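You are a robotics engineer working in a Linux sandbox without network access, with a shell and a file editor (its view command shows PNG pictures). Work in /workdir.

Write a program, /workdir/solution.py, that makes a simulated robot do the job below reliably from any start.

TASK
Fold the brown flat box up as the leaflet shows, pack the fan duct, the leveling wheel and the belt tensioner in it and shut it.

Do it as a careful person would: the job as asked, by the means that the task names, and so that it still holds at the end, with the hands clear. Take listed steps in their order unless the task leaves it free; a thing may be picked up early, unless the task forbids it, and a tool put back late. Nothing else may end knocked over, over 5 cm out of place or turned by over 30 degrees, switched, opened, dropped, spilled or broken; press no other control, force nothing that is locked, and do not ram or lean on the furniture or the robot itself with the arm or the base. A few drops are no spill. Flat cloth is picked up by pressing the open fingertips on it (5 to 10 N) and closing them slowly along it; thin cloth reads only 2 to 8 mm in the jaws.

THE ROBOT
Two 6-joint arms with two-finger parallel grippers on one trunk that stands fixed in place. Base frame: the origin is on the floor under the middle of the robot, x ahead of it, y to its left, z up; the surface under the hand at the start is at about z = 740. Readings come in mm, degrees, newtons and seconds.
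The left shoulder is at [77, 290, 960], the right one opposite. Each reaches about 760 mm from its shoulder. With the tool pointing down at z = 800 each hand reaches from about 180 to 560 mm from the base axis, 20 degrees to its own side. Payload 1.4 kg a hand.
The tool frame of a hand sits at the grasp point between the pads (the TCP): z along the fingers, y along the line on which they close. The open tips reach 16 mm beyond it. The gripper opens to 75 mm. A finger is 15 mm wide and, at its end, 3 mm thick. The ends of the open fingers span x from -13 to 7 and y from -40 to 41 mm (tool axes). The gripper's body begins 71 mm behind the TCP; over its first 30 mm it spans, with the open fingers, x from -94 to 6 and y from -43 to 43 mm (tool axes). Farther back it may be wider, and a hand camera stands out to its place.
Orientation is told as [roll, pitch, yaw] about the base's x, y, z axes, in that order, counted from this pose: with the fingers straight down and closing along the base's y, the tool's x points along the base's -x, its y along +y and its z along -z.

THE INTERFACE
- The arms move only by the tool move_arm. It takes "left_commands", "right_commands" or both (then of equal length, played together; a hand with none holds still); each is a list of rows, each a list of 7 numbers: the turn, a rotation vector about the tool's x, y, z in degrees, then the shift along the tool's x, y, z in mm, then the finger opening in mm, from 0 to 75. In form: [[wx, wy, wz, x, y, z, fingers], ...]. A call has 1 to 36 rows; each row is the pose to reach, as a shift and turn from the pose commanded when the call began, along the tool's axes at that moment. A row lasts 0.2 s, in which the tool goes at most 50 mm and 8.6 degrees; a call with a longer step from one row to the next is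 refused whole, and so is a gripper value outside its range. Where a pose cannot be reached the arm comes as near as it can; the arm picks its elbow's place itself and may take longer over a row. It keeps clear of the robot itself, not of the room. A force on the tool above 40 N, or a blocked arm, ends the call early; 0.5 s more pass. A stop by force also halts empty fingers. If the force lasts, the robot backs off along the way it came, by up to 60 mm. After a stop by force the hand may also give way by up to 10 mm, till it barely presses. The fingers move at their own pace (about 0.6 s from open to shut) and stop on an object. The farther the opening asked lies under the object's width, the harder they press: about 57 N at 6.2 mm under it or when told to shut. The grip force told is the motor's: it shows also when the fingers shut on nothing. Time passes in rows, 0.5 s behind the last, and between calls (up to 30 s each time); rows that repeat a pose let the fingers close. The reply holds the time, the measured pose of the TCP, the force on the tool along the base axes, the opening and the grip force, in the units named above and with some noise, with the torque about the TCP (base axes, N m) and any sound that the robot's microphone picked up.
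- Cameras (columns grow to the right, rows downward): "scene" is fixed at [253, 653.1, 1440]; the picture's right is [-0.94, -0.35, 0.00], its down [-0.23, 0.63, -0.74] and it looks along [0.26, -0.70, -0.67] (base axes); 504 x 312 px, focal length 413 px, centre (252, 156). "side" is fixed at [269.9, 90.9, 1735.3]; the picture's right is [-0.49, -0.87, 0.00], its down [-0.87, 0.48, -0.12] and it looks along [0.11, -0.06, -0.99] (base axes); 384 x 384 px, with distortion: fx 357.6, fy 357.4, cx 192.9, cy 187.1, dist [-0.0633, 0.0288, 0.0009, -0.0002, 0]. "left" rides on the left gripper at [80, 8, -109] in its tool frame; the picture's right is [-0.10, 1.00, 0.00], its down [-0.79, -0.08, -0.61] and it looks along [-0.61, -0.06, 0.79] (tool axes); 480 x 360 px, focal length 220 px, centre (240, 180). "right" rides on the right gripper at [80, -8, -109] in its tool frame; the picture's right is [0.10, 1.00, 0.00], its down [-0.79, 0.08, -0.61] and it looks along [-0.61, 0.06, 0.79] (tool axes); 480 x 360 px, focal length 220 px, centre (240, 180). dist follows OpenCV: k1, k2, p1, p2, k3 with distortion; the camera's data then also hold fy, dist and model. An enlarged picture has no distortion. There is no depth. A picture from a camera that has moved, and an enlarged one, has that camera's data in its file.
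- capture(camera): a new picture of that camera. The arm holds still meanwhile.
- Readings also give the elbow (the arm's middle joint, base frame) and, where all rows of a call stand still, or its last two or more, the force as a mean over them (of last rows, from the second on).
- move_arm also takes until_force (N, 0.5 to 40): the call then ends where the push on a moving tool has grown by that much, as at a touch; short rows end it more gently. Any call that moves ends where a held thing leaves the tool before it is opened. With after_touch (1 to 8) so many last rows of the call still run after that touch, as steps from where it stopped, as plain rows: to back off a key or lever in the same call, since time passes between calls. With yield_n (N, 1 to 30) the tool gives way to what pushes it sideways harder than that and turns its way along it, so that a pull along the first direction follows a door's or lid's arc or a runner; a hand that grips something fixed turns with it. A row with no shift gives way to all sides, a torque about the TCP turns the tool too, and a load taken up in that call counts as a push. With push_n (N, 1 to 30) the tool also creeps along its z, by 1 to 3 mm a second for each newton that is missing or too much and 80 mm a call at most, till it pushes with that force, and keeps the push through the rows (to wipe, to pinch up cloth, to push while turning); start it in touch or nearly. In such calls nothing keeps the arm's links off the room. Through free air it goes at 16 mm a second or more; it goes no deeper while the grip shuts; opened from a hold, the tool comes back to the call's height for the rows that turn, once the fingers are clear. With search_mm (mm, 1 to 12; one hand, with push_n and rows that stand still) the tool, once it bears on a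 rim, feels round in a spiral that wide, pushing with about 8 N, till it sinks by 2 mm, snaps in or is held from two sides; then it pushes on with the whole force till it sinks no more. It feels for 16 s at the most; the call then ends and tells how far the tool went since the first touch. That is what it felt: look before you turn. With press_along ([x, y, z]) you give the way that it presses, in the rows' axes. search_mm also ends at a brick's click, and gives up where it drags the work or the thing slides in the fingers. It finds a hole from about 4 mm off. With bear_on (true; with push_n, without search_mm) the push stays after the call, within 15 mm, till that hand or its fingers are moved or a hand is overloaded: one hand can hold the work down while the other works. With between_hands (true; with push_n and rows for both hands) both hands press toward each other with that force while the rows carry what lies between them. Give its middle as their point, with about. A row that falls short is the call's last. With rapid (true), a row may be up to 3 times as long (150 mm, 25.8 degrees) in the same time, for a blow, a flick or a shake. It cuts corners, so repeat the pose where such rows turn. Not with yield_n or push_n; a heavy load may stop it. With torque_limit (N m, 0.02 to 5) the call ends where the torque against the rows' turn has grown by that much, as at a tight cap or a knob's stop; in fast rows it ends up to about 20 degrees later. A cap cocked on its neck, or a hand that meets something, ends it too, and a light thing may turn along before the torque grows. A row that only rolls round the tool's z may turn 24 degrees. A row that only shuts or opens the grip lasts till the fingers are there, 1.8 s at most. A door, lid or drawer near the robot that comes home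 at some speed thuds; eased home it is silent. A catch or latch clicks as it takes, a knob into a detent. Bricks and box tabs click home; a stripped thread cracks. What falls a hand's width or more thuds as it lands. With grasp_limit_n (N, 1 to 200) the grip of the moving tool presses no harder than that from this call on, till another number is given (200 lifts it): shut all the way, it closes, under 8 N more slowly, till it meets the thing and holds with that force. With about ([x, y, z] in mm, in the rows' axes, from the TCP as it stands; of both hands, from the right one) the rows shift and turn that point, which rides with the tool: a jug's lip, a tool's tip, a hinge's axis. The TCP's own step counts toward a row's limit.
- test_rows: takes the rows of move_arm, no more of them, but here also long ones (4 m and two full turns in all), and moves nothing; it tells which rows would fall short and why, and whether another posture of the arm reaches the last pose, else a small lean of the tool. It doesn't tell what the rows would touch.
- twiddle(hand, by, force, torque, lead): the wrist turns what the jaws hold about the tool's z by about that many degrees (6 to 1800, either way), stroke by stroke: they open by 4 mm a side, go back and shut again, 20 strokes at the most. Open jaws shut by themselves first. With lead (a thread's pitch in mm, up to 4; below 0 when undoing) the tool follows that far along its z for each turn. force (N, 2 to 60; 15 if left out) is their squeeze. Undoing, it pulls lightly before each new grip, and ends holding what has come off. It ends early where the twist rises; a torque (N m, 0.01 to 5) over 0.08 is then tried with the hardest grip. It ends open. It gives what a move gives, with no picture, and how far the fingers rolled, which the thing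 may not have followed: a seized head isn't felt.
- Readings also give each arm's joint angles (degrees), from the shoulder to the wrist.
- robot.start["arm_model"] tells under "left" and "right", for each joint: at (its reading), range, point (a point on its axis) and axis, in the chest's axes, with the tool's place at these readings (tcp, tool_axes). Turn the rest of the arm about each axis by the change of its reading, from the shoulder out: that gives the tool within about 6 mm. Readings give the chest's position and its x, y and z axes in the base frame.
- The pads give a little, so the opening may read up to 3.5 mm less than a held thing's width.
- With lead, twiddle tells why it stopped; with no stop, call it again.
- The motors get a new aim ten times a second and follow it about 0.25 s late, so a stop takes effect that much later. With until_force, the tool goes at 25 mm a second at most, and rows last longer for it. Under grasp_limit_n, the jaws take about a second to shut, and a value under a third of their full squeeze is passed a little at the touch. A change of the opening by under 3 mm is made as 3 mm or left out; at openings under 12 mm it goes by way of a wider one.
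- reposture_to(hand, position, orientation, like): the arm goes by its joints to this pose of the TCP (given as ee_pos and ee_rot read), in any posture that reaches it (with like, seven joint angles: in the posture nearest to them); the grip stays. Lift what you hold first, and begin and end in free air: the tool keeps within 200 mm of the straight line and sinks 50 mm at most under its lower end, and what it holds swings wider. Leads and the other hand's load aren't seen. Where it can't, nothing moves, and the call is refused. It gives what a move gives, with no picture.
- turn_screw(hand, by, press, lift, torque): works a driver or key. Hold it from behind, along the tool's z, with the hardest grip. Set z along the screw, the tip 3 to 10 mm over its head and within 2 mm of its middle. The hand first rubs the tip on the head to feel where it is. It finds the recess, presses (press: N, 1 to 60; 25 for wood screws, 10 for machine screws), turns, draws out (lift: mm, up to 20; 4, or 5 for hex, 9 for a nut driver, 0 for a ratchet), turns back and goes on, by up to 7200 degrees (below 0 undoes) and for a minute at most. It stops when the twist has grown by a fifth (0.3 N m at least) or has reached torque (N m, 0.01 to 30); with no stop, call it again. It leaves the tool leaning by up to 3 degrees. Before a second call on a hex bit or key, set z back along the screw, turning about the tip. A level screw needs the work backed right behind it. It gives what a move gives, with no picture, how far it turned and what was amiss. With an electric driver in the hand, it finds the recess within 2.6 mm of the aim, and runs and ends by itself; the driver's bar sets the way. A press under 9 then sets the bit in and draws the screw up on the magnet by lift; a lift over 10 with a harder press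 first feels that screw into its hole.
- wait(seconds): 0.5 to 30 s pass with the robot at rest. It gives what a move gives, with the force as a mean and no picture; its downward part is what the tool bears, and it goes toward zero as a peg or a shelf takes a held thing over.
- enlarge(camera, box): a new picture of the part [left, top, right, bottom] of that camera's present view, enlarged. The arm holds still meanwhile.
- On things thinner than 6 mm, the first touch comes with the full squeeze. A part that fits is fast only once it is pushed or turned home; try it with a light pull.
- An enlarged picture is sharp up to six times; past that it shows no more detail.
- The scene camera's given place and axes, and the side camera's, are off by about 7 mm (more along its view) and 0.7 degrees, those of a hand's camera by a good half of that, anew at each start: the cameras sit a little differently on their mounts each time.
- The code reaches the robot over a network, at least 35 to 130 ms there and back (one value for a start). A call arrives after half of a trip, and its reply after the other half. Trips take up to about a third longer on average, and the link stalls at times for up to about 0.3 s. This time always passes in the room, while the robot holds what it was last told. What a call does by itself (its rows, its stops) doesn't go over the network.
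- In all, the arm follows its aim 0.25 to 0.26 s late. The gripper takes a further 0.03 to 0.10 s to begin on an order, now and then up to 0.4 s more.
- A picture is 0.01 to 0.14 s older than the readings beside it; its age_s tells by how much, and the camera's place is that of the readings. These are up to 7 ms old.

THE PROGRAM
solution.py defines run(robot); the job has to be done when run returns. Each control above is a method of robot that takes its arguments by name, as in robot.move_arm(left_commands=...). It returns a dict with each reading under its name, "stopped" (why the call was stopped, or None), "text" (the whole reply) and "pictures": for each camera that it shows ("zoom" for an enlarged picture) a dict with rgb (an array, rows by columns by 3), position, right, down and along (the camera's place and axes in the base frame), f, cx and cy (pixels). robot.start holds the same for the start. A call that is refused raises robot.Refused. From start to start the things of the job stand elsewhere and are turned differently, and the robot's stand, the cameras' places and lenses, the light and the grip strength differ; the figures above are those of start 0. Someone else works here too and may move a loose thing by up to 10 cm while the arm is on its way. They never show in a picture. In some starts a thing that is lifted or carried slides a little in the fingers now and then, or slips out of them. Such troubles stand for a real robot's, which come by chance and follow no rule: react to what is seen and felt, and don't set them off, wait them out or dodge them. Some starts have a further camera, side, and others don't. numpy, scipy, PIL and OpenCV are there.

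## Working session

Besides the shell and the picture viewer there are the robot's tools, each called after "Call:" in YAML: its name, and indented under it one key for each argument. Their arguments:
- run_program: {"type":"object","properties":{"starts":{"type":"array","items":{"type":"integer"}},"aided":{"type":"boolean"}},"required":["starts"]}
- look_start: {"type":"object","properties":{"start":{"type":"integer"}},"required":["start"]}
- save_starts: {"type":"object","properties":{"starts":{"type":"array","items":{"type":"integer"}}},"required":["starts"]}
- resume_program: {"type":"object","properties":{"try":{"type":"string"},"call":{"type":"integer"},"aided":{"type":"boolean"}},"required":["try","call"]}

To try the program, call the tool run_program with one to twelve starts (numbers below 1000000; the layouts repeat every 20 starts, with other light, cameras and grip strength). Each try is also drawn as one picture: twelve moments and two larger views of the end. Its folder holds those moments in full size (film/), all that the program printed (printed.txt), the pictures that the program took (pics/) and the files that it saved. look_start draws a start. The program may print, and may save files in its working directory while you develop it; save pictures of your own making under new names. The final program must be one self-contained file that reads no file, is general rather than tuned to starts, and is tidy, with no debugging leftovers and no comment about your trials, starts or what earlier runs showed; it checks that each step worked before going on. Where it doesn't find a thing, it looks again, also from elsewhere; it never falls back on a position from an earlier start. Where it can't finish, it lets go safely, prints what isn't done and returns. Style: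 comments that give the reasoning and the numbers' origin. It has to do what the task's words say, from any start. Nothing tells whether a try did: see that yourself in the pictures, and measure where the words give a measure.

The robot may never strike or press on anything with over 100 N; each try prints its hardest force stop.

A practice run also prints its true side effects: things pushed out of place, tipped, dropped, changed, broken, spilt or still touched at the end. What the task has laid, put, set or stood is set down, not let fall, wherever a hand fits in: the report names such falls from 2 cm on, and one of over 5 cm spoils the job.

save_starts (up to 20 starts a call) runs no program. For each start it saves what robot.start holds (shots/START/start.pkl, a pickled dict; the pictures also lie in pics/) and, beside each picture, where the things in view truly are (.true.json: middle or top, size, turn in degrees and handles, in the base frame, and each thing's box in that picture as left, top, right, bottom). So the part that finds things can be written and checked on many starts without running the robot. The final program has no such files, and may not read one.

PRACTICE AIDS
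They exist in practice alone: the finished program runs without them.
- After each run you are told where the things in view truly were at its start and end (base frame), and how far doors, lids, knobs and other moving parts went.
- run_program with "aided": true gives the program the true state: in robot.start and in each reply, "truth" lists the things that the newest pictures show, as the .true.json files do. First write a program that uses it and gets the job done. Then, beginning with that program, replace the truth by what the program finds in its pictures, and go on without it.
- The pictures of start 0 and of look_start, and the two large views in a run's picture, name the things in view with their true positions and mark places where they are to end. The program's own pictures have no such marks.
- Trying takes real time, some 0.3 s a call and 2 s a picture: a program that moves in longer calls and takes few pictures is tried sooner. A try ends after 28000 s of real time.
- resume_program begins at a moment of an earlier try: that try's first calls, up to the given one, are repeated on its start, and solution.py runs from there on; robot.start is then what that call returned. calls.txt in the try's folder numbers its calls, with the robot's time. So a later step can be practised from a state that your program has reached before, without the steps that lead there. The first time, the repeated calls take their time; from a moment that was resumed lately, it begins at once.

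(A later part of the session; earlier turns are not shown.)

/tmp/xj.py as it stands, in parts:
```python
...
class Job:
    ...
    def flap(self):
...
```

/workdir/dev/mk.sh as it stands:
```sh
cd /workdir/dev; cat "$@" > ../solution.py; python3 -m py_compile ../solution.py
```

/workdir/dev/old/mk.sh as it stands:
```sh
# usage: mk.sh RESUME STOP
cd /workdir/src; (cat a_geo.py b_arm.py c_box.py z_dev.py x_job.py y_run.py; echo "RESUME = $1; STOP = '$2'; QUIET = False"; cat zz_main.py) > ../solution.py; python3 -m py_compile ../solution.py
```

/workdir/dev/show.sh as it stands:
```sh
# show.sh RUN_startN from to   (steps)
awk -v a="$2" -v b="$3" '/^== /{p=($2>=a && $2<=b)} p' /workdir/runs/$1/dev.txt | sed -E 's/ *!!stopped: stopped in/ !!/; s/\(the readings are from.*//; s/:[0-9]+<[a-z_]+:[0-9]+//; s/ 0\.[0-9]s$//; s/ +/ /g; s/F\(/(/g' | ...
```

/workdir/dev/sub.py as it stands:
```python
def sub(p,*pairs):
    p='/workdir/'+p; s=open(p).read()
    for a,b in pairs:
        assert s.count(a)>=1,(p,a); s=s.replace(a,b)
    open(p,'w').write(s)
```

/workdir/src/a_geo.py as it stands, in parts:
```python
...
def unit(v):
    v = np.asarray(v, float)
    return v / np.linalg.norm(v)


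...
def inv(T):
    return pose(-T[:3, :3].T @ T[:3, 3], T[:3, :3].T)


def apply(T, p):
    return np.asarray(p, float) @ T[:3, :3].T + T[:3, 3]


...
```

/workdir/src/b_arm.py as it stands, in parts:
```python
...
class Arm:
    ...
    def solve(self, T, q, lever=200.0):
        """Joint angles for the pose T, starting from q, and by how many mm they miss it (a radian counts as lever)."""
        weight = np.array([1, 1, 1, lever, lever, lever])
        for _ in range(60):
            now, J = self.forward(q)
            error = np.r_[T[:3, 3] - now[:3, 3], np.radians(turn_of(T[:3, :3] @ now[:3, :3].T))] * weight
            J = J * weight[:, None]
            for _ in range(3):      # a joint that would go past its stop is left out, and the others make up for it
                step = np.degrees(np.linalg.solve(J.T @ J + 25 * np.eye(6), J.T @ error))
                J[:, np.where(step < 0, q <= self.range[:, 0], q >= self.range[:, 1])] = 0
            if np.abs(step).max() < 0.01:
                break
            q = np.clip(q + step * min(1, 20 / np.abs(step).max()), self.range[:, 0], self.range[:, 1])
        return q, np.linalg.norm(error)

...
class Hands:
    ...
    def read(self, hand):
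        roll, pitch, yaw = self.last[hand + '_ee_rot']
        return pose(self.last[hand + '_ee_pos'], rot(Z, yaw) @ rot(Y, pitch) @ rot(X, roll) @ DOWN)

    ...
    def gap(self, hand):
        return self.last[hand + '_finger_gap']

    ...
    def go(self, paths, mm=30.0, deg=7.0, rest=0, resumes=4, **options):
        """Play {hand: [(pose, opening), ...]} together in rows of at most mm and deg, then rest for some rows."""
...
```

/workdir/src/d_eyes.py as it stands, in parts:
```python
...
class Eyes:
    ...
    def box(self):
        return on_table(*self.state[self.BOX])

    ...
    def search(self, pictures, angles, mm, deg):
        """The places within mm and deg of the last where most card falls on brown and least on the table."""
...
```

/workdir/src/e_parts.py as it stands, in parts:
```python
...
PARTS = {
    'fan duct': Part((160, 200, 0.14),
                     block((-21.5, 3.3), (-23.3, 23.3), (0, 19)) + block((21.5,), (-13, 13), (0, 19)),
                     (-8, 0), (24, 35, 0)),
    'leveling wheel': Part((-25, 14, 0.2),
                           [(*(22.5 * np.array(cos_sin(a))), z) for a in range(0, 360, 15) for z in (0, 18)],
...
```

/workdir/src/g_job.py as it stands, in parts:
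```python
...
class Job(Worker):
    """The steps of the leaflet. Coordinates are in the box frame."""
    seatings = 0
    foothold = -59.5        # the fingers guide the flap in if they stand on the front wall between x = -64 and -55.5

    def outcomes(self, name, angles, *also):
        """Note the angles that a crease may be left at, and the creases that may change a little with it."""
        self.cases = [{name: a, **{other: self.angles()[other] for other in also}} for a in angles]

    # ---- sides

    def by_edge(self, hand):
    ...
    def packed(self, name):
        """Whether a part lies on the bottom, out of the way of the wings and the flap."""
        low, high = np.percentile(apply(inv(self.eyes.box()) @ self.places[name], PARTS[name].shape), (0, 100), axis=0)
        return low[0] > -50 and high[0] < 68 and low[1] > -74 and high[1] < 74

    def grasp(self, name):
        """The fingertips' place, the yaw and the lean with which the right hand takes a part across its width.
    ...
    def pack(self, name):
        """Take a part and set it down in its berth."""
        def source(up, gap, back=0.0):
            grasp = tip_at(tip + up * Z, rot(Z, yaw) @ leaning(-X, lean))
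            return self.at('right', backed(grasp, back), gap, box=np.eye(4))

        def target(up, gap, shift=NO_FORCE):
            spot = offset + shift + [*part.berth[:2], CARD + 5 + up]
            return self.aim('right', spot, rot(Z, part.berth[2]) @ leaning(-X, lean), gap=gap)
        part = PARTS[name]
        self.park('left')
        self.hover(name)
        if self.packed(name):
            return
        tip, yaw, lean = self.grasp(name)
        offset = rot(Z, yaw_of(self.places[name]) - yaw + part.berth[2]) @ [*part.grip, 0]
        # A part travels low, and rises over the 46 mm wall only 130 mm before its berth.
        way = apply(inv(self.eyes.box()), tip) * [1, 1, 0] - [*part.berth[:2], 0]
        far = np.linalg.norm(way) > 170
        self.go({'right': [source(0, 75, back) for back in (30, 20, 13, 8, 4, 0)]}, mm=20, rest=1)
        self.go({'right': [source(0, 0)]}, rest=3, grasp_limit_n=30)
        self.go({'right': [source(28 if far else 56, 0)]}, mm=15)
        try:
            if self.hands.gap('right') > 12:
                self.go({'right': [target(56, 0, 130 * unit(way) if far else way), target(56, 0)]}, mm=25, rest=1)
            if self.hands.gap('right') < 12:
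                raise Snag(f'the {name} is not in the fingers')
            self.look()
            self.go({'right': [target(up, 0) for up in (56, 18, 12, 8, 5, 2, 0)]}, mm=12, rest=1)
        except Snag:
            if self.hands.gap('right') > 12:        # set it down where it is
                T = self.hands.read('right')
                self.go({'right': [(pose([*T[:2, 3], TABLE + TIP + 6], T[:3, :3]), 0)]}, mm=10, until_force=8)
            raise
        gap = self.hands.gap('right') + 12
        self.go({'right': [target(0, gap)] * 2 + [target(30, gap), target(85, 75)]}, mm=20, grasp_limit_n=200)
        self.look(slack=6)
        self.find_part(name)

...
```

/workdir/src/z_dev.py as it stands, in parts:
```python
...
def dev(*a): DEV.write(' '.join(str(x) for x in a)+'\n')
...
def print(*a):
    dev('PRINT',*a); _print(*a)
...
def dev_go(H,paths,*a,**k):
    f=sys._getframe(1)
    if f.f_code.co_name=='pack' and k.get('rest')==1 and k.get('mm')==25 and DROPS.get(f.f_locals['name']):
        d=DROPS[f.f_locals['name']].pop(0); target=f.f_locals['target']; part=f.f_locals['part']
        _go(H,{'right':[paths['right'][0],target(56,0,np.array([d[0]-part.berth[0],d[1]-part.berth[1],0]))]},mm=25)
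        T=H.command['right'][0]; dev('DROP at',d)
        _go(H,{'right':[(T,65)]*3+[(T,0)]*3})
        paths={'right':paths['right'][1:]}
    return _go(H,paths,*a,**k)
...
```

Call:
resume_program:
  try: "075_start62"
  call: 244
  aided: true

```text
start 62: the program ran to its end; ended at 755 s after 137 calls; force stops 0; side effects: none; picture: runs/076_start62/film.png
truly, at the start (base frame, mm): brown flat box middle [417.0, 220.0, 741.0], turned -79.0 degrees; fan duct middle [458.0, -70.0, 753.0], turned -61.0 degrees; brown flat box inside top [419.0, 220.0, 743.0], turned -79.0 degrees; leveling wheel middle [532.0, -38.0, 753.0], turned -67.0 degrees; belt tensioner middle [605.0, -7.0, 753.0], turned -75.0 degrees; folded green t-shirt middle [380.0, -528.0, 750.0], turned -1.0 degrees; brown flat box inner wall middle [282.0, 193.0, 741.0], turned to 0.0 degrees (shut 90.0, open 0.0); brown flat box wall top middle [306.0, 198.0, 741.0], turned to -0.0 degrees (shut 90.0, open 0.0); brown flat box front wall middle [331.0, 202.0, 741.0], turned to -0.0 degrees (shut 90.0, open 0.0); brown flat box right front ear middle [349.0, 101.0, 741.0], turned to -0.0 degrees (shut 90.0, open 0.0); brown flat box left front ear middle [308.0, 303.0, 741.0], turned to -0.0 degrees (shut 90.0, open 0.0); brown flat box right side middle [437.0, 118.0, 741.0], turned to 0.0 degrees (shut 90.0, open 0.0); brown flat box left side middle [397.0, 321.0, 741.0], turned to 0.0 degrees (shut 90.0, open 0.0); brown flat box back wall middle [504.0, 237.0, 741.0], turned to -0.0 degrees (shut 90.0, open 0.0); brown flat box right back ear middle [523.0, 136.0, 741.0], turned to 0.0 degrees (shut 90.0, open 0.0); brown flat box left back ear middle [483.0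, 338.0, 741.0], turned to 0.0 degrees (shut 90.0, open 0.0)
truly, at the end (base frame, mm): brown flat box middle [369.0, 136.0, 741.0], turned 18.0 degrees; fan duct middle [330.0, 144.0, 752.0], turned 17.0 degrees; brown flat box inside top [368.0, 137.0, 743.0], turned 18.0 degrees; leveling wheel middle [394.0, 163.0, 752.0], turned 3.0 degrees; belt tensioner middle [379.0, 107.0, 757.0], turned 16.0 degrees; brown flat box left front ear middle [336.0, 59.0, 763.0], turned to 89.5 degrees (shut 90.0, open 0.0); brown flat box wall top middle [388.0, 75.0, 784.0], turned to 90.8 degrees (shut 90.0, open 0.0); brown flat box front wall middle [389.0, 72.0, 763.0], turned to 89.3 degrees (shut 90.0, open 0.0); brown flat box back wall middle [348.0, 200.0, 763.0], turned to 87.3 degrees (shut 90.0, open 0.0); brown flat box inner wall middle [387.0, 79.0, 763.0], turned to 88.3 degrees (shut 90.0, open 0.0); brown flat box lid flap middle [385.0, 83.0, 761.0], turned to 83.7 degrees (shut 90.0, open 0.0); spares tray middle [532.0, -38.0, 744.0], turned -67.0 degrees; brown flat box right back ear middle [404.0, 213.0, 763.0], turned to 89.4 degrees (shut 90.0, open 0.0); brown flat box left back ear middle [295.0, 179.0, 763.0], turned to 89.3 degrees (shut 90.0, open 0.0); brown flat box left side middle [291.0, 111.0, 763.0], turned to 89.8 degrees (shut 90.0, open 0.0); brown flat box left lid wing middle [295.0, 118.0, 765.0], turned to 93.7 degrees (shut 90.0, open 0.0)
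truly, parts that move: brown flat box inner wall turns from 90 (shut) to 0 (open) degrees: 0 at the start, -8.7 to 105.1 on the way, 88.3 at the end; brown flat box wall top turns from 90 (shut) to 0 (open) degrees: -0 at the start, -0 to 97.3 on the way, 90.8 at the end; brown flat box front wall turns from 90 (shut) to 0 (open) degrees: -0 at the start, -0.1 to 90.6 on the way, 89.3 at the end; brown flat box right front ear turns from 90 (shut) to 0 (open) degrees: -0 at the start, -13.5 to 132.1 on the way, 89.5 at the end; brown flat box left front ear turns from 90 (shut) to 0 (open) degrees: -0 at the start, -9.8 to 128.8 on the way, 89.5 at the end; brown flat box right side turns from 90 (shut) to 0 (open) degrees: 0 at the start, 0 to 140.8 on the way, 89.9 at the end; brown flat box left side turns from 90 (shut) to 0 (open) degrees: 0 at the start, 0 to 139.1 on the way, 89.8 at the end; brown flat box back wall turns from 90 (shut) to 0 (open) degrees: -0 at the start, -0 to 87.4 on the way, 87.3 at the end
pack the fan duct: the fan duct is not in the fingers
pack the fan duct: the fan duct is not in the fingers
pack the leveling wheel: the leveling wheel is not in the fingers
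pack the belt tensioner: the belt tensioner is not in the fingers
```

```bash
cd /workdir; sh dev/show.sh 076_start62 15 18 210 | grep -v -E 'anchor|let_go'
```

```text
== 15 pack the fan duct (call 244)
245 480 dev_go L(297 -15 220) g75 (-0 1 -1) 
246 482 dev_go R(-229 4 74) g75 (2 -8 -1) 
247 PART r fan duct (461 -70 744 30) true(458 -70 753 29) inbox(-228 -20 4) whole 1
248 484 dev_go R(-230 -11 9) g75 (0 1 -0) 
249 487 dev_go R(-229 -12 9) g47 (1 -1 0) | duct(461 -70 754 31 0)
250 488 dev_go R(-230 -11 31) g47 (1 -0 -0) | duct(460 -71 775 31 0)
251 491 dev_go R(-114 29 61) g47 (2 -4 0) | duct(372 29 801 108 4)
DROP at (-105, 30)
252 495 dev_go R(-114 29 64) g0 (-0 -0 1) | duct(370 22 749 75 0)
253 498 dev_go R(15 34 67) g0 (-1 1 0) 
PRINT pack the fan duct: the fan duct is not in the fingers
254 499 dev_go L(298 -18 277) g75 (0 3 -2) 
255 501 dev_go R(1 31 120) g20 (-3 3 -3) 
256 505 dev_go R(-275 130 190) g75 (1 -4 1) 
257 508 dev_go L(19 35 228) g75 (-0 -2 -0) 
259 LOOK lr [sc 405 n 384 sh 0.96 su 7] at(372 138 109) err(3 -3 1)
260 512 dev_go L(298 -13 222) g75 (-1 -5 3) 
261 514 dev_go R(-232 12 75) g75 (0 1 1) 
262 PART r fan duct (373 26 744 74) true(370 22 749 75) inbox(-106 35 4) whole 1
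263 516 dev_go R(-130 50 79) g75 (-1 3 1) 
264 PART r fan duct (373 29 744 75) true(370 22 749 75) inbox(-104 35 4) whole 1
265 519 dev_go R(-111 40 11) g75 (-2 2 1) | duct(430 42 749 57 0)
266 523 dev_go R(-110 40 10) g0 (-1 1 1) 
267 524 dev_go R(-113 40 61) g0 (0 2 -1) 
PRINT pack the fan duct: the fan duct is not in the fingers
268 526 dev_go L(297 -13 277) g75 (1 -4 1) 
269 528 dev_go R(-126 45 112) g20 (3 -5 -1) 
270 531 dev_go R(-272 132 193) g75 (1 2 -1) 
271 534 dev_go L(20 35 229) g75 (2 2 -0) 
273 LOOK lr [sc 392 n 375 sh 0.94 su 2] at(372 139 109) err(3 -3 1)
274 538 dev_go L(300 -15 221) g75 (0 -5 2) 
275 541 dev_go R(-130 51 76) g75 (-2 4 1) 
276 PART r fan duct (434 51 744 57) true(430 42 749 57) inbox(-103 -30 4) whole 0
277 543 dev_go R(-121 -6 76) g75 (1 0 1) 
278 PART r fan duct (435 49 744 57) true(430 42 749 57) inbox(-106 -31 4) whole 1
279 546 dev_go R(-110 -24 16) g75 (-1 2 1) | box(370 138 109 0)
280 548 dev_go R(-111 -24 11) g47 (1 -2 1) 
281 550 dev_go R(-113 -23 60) g47 (-1 2 -2) | duct(430 40 798 57 1)
282 554 dev_go R(18 37 67) g47 (-7 10 -0) | duct(329 142 802 108 1)
284 LOOK lr [sc 218 n 225 sh 0.93 su 7] at(372 141 109) err(2 -2 -0)
285 557 dev_go R(16 34 12) g47 (-0 1 1) | duct(330 147 753 108 1)
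286 560 dev_go R(15 37 89) g75 (7 -11 2) 
288 LOOK lr [sc 261 n 273 sh 0.90 su 2] at(372 142 109) err(4 -3 -0)
288 PART r fan duct (332 154 744 108) true(330 147 752 108) inbox(24 34 4) whole 1
== 16 pack the leveling wheel (call 288)
289 564 dev_go R(-240 -58 66) g75 (2 -7 -1) 
290 PART r leveling wheel (529 -42 744 60) true(532 -38 753 23) inbox(-226 -89 4) whole 1
291 568 dev_go R(-226 -88 10) g75 (-1 3 1) 
292 570 dev_go R(-226 -89 9) g41 (-0 -1 0) | wheel(536 -40 753 29 0)
293 572 dev_go R(-227 -85 31) g40 (0 -0 -1) | wheel(534 -41 774 28 4)
294 574 dev_go R(-127 -68 61) g11 (1 -7 -0) !! row 7 (right hand): the held thing left the tool; the commanded pose is now the measured one | wheel(481 -9 756 52 8)
295 576 dev_go L(294 -15 222) g75 (-0 -1 -0) R(-46 -20 62) g0 (3 -6 -0) 
DROP at (-45, -20)
296 580 dev_go R(-47 -20 64) g0 (-1 0 0) 
297 582 dev_go R(22 -34 68) g0 (2 -6 2) 
PRINT pack the leveling wheel: the leveling wheel is not in the fingers
298 584 dev_go L(294 -16 277) g75 (1 -3 2) 
299 585 dev_go R(1 -25 113) g20 (3 -5 -1) 
300 588 dev_go R(-279 133 187) g75 (1 1 0) 
302 592 dev_go L(19 36 229) g75 (2 1 -1) 
305 LOOK lr [sc 404 n 377 sh 0.97 su 7] at(372 141 109) err(2 -3 0)
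306 597 dev_go L(298 -16 222) g75 (-1 0 -1) 
307 600 dev_go R(-232 -54 71) g75 (-1 8 1) 
308 PART r leveling wheel (484 -3 744 16) true(481 -9 756 52) inbox(-173 -59 4) whole 1
309 604 dev_go R(-182 -26 70) g75 (-1 5 1) 
310 PART r leveling wheel (485 -3 744 -139) true(481 -9 756 52) inbox(-173 -60 4) whole 1
311 607 dev_go R(-173 -59 11) g75 (-0 0 0) 
312 610 dev_go R(-173 -60 10) g46 (0 -0 2) 
313 612 dev_go R(-174 -58 30) g44 (0 0 -1) | wheel(478 -10 775 51 4)
314 615 dev_go R(22 -34 65) g44 (1 -2 0) | wheel(395 163 804 95 5)
316 LOOK lr [sc 250 n 272 sh 0.86 su 6] at(372 144 109) err(5 -3 0)
317 618 dev_go R(22 -33 12) g44 (-1 1 0) | wheel(394 167 755 95 5)
318 621 dev_go R(22 -33 83) g75 (2 -3 -1) | wheel(394 168 752 94 0)
320 LOOK lr [sc 273 n 286 sh 0.89 su 1] at(372 144 109) err(5 -4 0)
320 PART r leveling wheel (396 175 744 180) true(394 168 752 94) inbox(21 -33 4) whole 1
== 17 pack the belt tensioner (call 320)
321 625 dev_go R(-214 -135 62) g75 (-0 -5 -0) 
322 PART r belt tensioner (603 -8 744 -165) true(605 -7 753 15) inbox(-219 -169 4) whole 1
323 628 dev_go R(-218 -168 11) g75 (-1 7 0) 
324 630 dev_go R(-218 -170 11) g55 (-0 -0 0) 
325 631 dev_go R(-220 -166 27) g55 (2 -12 -2) | tensioner(601 -10 768 15 1)
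326 637 dev_go R(-66 14 57) g55 (-1 0 -1) | box(354 159 106 0) duct(316 168 752 106 0) wheel(380 186 752 92 0) tensioner(374 78 794 108 2)
DROP at (-62, 10)
327 641 dev_go R(-62 10 64) g0 (-1 1 -0) | box(354 159 107 0) tensioner(386 65 749 116 0)
328 642 dev_go R(-20 -0 67) g0 (-1 1 0) 
PRINT pack the belt tensioner: the belt tensioner is not in the fingers
329 644 dev_go L(295 -14 275) g75 (0 1 -4) 
330 645 dev_go R(-54 -3 108) g20 (3 -5 -1) 
331 649 dev_go R(-278 136 187) g75 (1 -1 1) 
332 653 dev_go L(21 36 228) g75 (5 5 -2) 
334 LOOK lr [sc 347 n 341 sh 0.94 su 10] at(356 162 107) err(2 -3 -0)
336 656 dev_go L(-20 -80 78) g40 (3 3 -0) 
337 LOOK l [sc 137 n 130 sh 0.95 su 1] at(356 163 107) err(3 -3 -0)
338 659 dev_go L(-22 -83 22) g2 (-0 0 1) | box(356 160 107 0) duct(318 169 752 106 0) wheel(382 187 752 92 0)
339 661 dev_go L(-49 -87 22) g2 (1 0 -0) | box(369 135 108 0) duct(330 143 753 107 0) wheel(394 163 752 94 0) tensioner(390 55 749 108 0)
340 662 dev_go L(-19 -82 82) g30 (-0 1 -1) 
341 LOOK l [sc 132 n 129 sh 0.87 su 0] at(370 138 108) err(3 -2 -0)
342 666 dev_go L(297 -12 218) g75 (2 -4 1) 
343 670 dev_go R(-208 -137 66) g75 (-3 9 0) 
344 PART r belt tensioner None
344 PART r belt tensioner None
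345 674 dev_go R(-276 124 192) g75 (0 6 -3) 
346 PART r belt tensioner (391 55 744 108) true(390 55 749 108) inbox(-86 5 4) whole 1
347 678 dev_go R(-110 7 76) g75 (-3 5 0) 
348 PART r belt tensioner (393 60 744 -71) true(390 55 749 108) inbox(-82 2 4) whole 1
349 681 dev_go R(-83 1 13) g75 (-0 1 1) 
350 683 dev_go R(-83 1 11) g55 (-0 1 0) | box(368 136 108 0) tensioner(392 56 749 108 0)
351 685 dev_go R(-85 2 59) g55 (1 -0 -1) | tensioner(390 55 797 108 1)
352 687 dev_go R(-20 -2 68) g55 (2 -5 1) | tensioner(374 117 804 107 0)
354 LOOK lr [sc 347 n 337 sh 0.94 su 6] at(370 141 108) err(4 -3 -0)
355 690 dev_go R(-20 -1 31) g55 (-1 -0 5) | tensioner(374 122 771 107 2)
356 692 dev_go R(-23 -1 87) g75 (-3 5 -1) | tensioner(379 107 757 107 90)
358 LOOK lr [sc 375 n 349 sh 0.94 su 1] at(370 142 108) err(5 -4 0)
358 PART r belt tensioner (378 123 744 -83) true(379 107 757 107) inbox(-21 -1 4) whole 1
== 18 shut the lid (call 358)
359 698 dev_go R(-58 2 86) g54 (-0 -1 -1) 
360 LOOK r [sc 89 n 82 sh 0.96 su 0] at(370 141 108) err(5 -4 0)
361 702 dev_go R(-62 1 44) g54 (-0 3 16) 
362 LOOK r [sc 90 n 99 sh 0.94 su 2] at(370 141 108) err(4 -3 -0)
363 704 dev_go L(236 -53 127) g0 (1 -3 1) 
364 LOOK l [sc 135 n 127 sh 0.92 su 0] at(370 141 108) err(4 -3 -0)
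365 711 dev_go L(-18 -49 92) g0 (3 7 4) | box(369 136 108 1) LID 63 RBE 90
366 715 dev_go R(-60 0 49) g54 (-3 2 18) | box(369 136 108 0) LF 96 LID 61
367 718 dev_go L(-26 -50 49) g0 (1 2 2) | LF 85 LID 94 BW 87
368 719 dev_go L(-26 -50 49) g0 (1 5 1) 
369 723 dev_go R(-104 1 85) g54 (0 -3 -0) 
370 726 dev_go L(-28 -50 45) g0 (1 1 6) 
371 729 dev_go L(-28 -50 43) g0 (1 -0 12) 
372 732 shut:1651 L(-27 -50 43) g0 (1 -0 12) R(-104 1 85) g54 (-0 -1 0) 
373 737 dev_go L(-20 -48 94) g0 (-1 -0 -1) 
374 739 dev_go L(-19 -48 163) g0 (-0 -4 -2) 
375 742 dev_go R(-275 125 196) g73 (-0 4 -1) 
376 745 dev_go L(0 109 140) g75 (-4 -3 0) | LBE 89
377 749 shut:1657 L(0 109 140) g75 (-1 -1 0) 
379 LOOK lr [sc 343 n 343 sh 0.99 su 2] at(371 140 108) err(3 -3 -0) WT 84/91 IW 94/88 BW 88/87 LID 91/96 LF 86/84
380 753 dev_go L(298 -10 220) g75 (1 6 -3) 
381 755 
END {'IW': 88, 'WT': 91, 'FW': 89, 'RFE': 90, 'LFE': 90, 'RS': 90, 'LS': 90, 'BW': 87, 'RBE': 89, 'LBE': 89, 'LW': 94, 'RW': 91, 'LID': 96, 'LF': 84}
```

```bash
cd /workdir; python3 - <<'E'
import glob,re,numpy as np
Z={}
for d in sorted(glob.glob('runs/07[1-5]_start*')):
    L=open(d+'/dev.txt').read().split('\n'); box=None
    for l in L:
        m=re.search(r'box\((-?\d+) (-?\d+) (-?\d+) ',l.split('|')[-1]) if '|' in l else None
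        if ' pack:' in l:
            t=re.search(r'R\((-?\d+) (-?\d+) (-?\d+)\) g(\d+)',l); p=re.search(r'(duct|wheel|tensioner)\((-?\d+) (-?\d+) (\d+) ',l)
            if t and p and int(t.group(1))>-40 and int(t.group(3))>50 and int(t.group(4))<70:
                zs=[int(x) for x in re.findall(r'(?:duct|wheel|tensioner)\(-?\d+ -?\d+ (\d+) ',l)]
                n=re.findall(r'(duct|wheel|tensioner)\(-?\d+ -?\d+ %d '%max(zs),l)[0]
                Z.setdefault(n,[]).append(max(zs)-749)
            if m and box is not None and np.abs(np.array(m.groups(),int)-box).max()>2: print(d[5:],box,l[:170])
        if m: box=np.array(m.groups(),int)
for n,z in Z.items(): print(n,sorted(z))
E
```

```text
071_start22 [369 133 108] 272 527 pack:1566  R(-25 8 54) g55 F(-2 4 -1) | box(331 188 106 0) duct(292 202 752 107 0) wheel(359 225 752 70 0) tensioner(369 114 794 106 2)
071_start22 [331 188 106] 275 532 pack:1570  R(-19 -1 16) g55 F(1 -0 2) | box(330 192 107 0) duct(291 205 752 108 0) wheel(357 229 752 71 0) tensioner(335 175 752 105 0)
074_start21 [372 144 108] 252 484 pack:1575  R(24 -37 21) g44 F(3 -5 2) | box(375 148 108 0) duct(334 164 752 109 0) wheel(400 186 754 33 4)
duct [51, 53, 53, 54, 54, 55, 55, 55, 55, 55, 56, 56, 56, 56, 56, 56, 56, 56, 57, 57, 57, 57, 57, 57, 57, 57, 57, 57, 57, 58, 58, 58, 58, 58, 58, 58, 58, 58, 58, 61, 61, 62, 62]
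wheel [51, 53, 53, 54, 54, 54, 54, 54, 54, 54, 54, 54, 55, 55, 55, 55, 55, 55, 56, 56, 56, 56, 56, 56, 56, 56, 56, 56, 56, 57, 57, 57, 57, 57, 57, 57, 58, 58, 58, 58, 58, 58, 60]
tensioner [45, 50, 50, 53, 53, 54, 55, 55, 55, 56, 56, 56, 56, 56, 56, 56, 56, 56, 56, 57, 57, 57, 57, 57, 57, 57, 58, 58, 58, 58, 58, 58, 58, 58, 58, 58, 58, 59, 59, 60, 61, 63, 63]
```

```bash
cd /workdir; python3 - <<'E'
exec(open('dev/sub.py').read())
sub('src/g_job.py',
('''        """Whether a part lies on the bottom, out of the way of the wings and the flap."""
        low, high = np.percentile(apply(inv(self.eyes.box()) @ self.places[name], PARTS[name].shape), (0, 100), axis=0)
        return low[0] > -50 and high[0] < 68 and low[1] > -74 and high[1] < 74
''','''        """Whether a part was set down on the bottom, and lies out of the way of the wings and the flap."""
        low, high = np.percentile(apply(inv(self.eyes.box()) @ self.places[name], PARTS[name].shape), (0, 100), axis=0)
        return self.laid == name and low[0] > -50 and high[0] < 68 and low[1] > -74 and high[1] < 74
'''),
('''    seatings = 0
''','''    seatings = 0            # how often the front wall's top has been pressed since it was rolled over
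    laid = None             # the part that was last set down in the box
'''),
('''        """Take a part and set it down in its berth."""''','''        """Take a part, from the tray or from where it has slipped to, and set it down in its berth."""'''),
('''        if self.packed(name):
            return
        tip, yaw, lean = self.grasp(name)
''','''        self.laid, (tip, yaw, lean) = None, self.grasp(name)
'''),
('''        # A part travels low, and rises over the 46 mm wall only 130 mm before its berth.
''','''        # A part travels low, and rises over the 46 mm wall only 130 mm before its berth. It may hang 14 mm low.
'''),
('''        self.go({'right': [source(0, 75, back) for back in (30, 20, 13, 8, 4, 0)]}, mm=20, rest=1)
''','''        gap = 75 if far else np.ptp(part.shape, axis=0)[1] + 16        # by the walls there is no room for more
        self.go({'right': [source(0, gap, back) for back in (50, 30, 20, 13, 8, 4, 0)]}, mm=20, rest=1)
'''),
('''source(28 if far else 56, 0)''','''source(28 if far else 64, 0)'''),
('''[target(56, 0, 130 * unit(way) if far else way), target(56, 0)]''','''[target(64, 0, 130 * unit(way) if far else way), target(64, 0)]'''),
('''            self.go({'right': [target(up, 0) for up in (56, 18, 12, 8, 5, 2, 0)]}, mm=12, rest=1)
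''','''            for _ in range(3):
                self.go({'right': [target(up, 0) for up in (56, 18, 12, 8, 5, 2, 0)]}, mm=12, rest=1)
                if self.tip('right')[2] < 25:       # the tips are 12 mm high, and 31 if it stands on a neighbour
                    break
                offset += 6 * unit([*part.berth[:2], 0])
'''),
('''        gap = self.hands.gap('right') + 12
        self.go({'right': [target(0, gap)] * 2 + [target(30, gap), target(85, 75)]}, mm=20, grasp_limit_n=200)
''','''        gap = self.hands.gap('right') + 12
        self.go({'right': [target(0, gap)] * 2 + [target(30, gap), target(85, 75)]}, mm=20, grasp_limit_n=200)
        self.laid = name if gap > 24 else None
'''))
sub('src/z_dev.py',("target(56,0,np.array","target(64,0,np.array"))
E
sed -n '/    def pack(self/,/# ---- shutting/p' src/g_job.py
```

```text
    def pack(self, name):
        """Take a part, from the tray or from where it has slipped to, and set it down in its berth."""
        def source(up, gap, back=0.0):
            grasp = tip_at(tip + up * Z, rot(Z, yaw) @ leaning(-X, lean))
            return self.at('right', backed(grasp, back), gap, box=np.eye(4))

        def target(up, gap, shift=NO_FORCE):
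            spot = offset + shift + [*part.berth[:2], CARD + 5 + up]
            return self.aim('right', spot, rot(Z, part.berth[2]) @ leaning(-X, lean), gap=gap)
        part = PARTS[name]
        self.park('left')
        self.hover(name)
        self.laid, (tip, yaw, lean) = None, self.grasp(name)
        offset = rot(Z, yaw_of(self.places[name]) - yaw + part.berth[2]) @ [*part.grip, 0]
        # A part travels low, and rises over the 46 mm wall only 130 mm before its berth. It may hang 14 mm low.
        way = apply(inv(self.eyes.box()), tip) * [1, 1, 0] - [*part.berth[:2], 0]
        far = np.linalg.norm(way) > 170
        gap = 75 if far else np.ptp(part.shape, axis=0)[1] + 16        # by the walls there is no room for more
        self.go({'right': [source(0, gap, back) for back in (50, 30, 20, 13, 8, 4, 0)]}, mm=20, rest=1)
        self.go({'right': [source(0, 0)]}, rest=3, grasp_limit_n=30)
        self.go({'right': [source(28 if far else 64, 0)]}, mm=15)
        try:
            if self.hands.gap('right') > 12:
                self.go({'right': [target(64, 0, 130 * unit(way) if far else way), target(64, 0)]}, mm=25, rest=1)
            if self.hands.gap('right') < 12:
                raise Snag(f'the {name} is not in the fingers')
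            self.look()
            for _ in range(3):
                self.go({'right': [target(up, 0) for up in (56, 18, 12, 8, 5, 2, 0)]}, mm=12, rest=1)
                if self.tip('right')[2] < 25:       # the tips are 12 mm high, and 31 if it stands on a neighbour
                    break
                offset += 6 * unit([*part.berth[:2], 0])
        except Snag:
            if self.hands.gap('right') > 12:        # set it down where it is
                T = self.hands.read('right')
                self.go({'right': [(pose([*T[:2, 3], TABLE + TIP + 6], T[:3, :3]), 0)]}, mm=10, until_force=8)
            raise
        gap = self.hands.gap('right') + 12
        self.go({'right': [target(0, gap)] * 2 + [target(30, gap), target(85, 75)]}, mm=20, grasp_limit_n=200)
        self.laid = name if gap > 24 else None
        self.look(slack=6)
        self.find_part(name)

    # ---- shutting
```

```bash
cd /workdir; cat dev/drops.txt; cat src/mk.sh; wc -l src/*.py; grep -n "def pack" src/g_job.py
```

```text
{'fan duct':[(-105,30)],'leveling wheel':[(-45,-20)],'belt tensioner':[(-62,10)]}
# usage: mk.sh final | mk.sh RESUME STOP   (RESUME: None or "('try', step)")
cd /workdir/src
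if [ "$1" = final ]; then cat [a-h]_*.py > ../solution.py
else (cat [a-g]_*.py z_dev.py; echo "RESUME = $1; STOP = $2") > ../solution.py; fi
python3 -m py_compile ../solution.py
  112 src/a_geo.py
  184 src/b_arm.py
   89 src/c_box.py
  364 src/d_eyes.py
   78 src/e_parts.py
  284 src/f_worker.py
  580 src/g_job.py
   15 src/h_run.py
  139 src/z_dev.py
 1845 total
400:    def packed(self, name):
437:    def pack(self, name):
```

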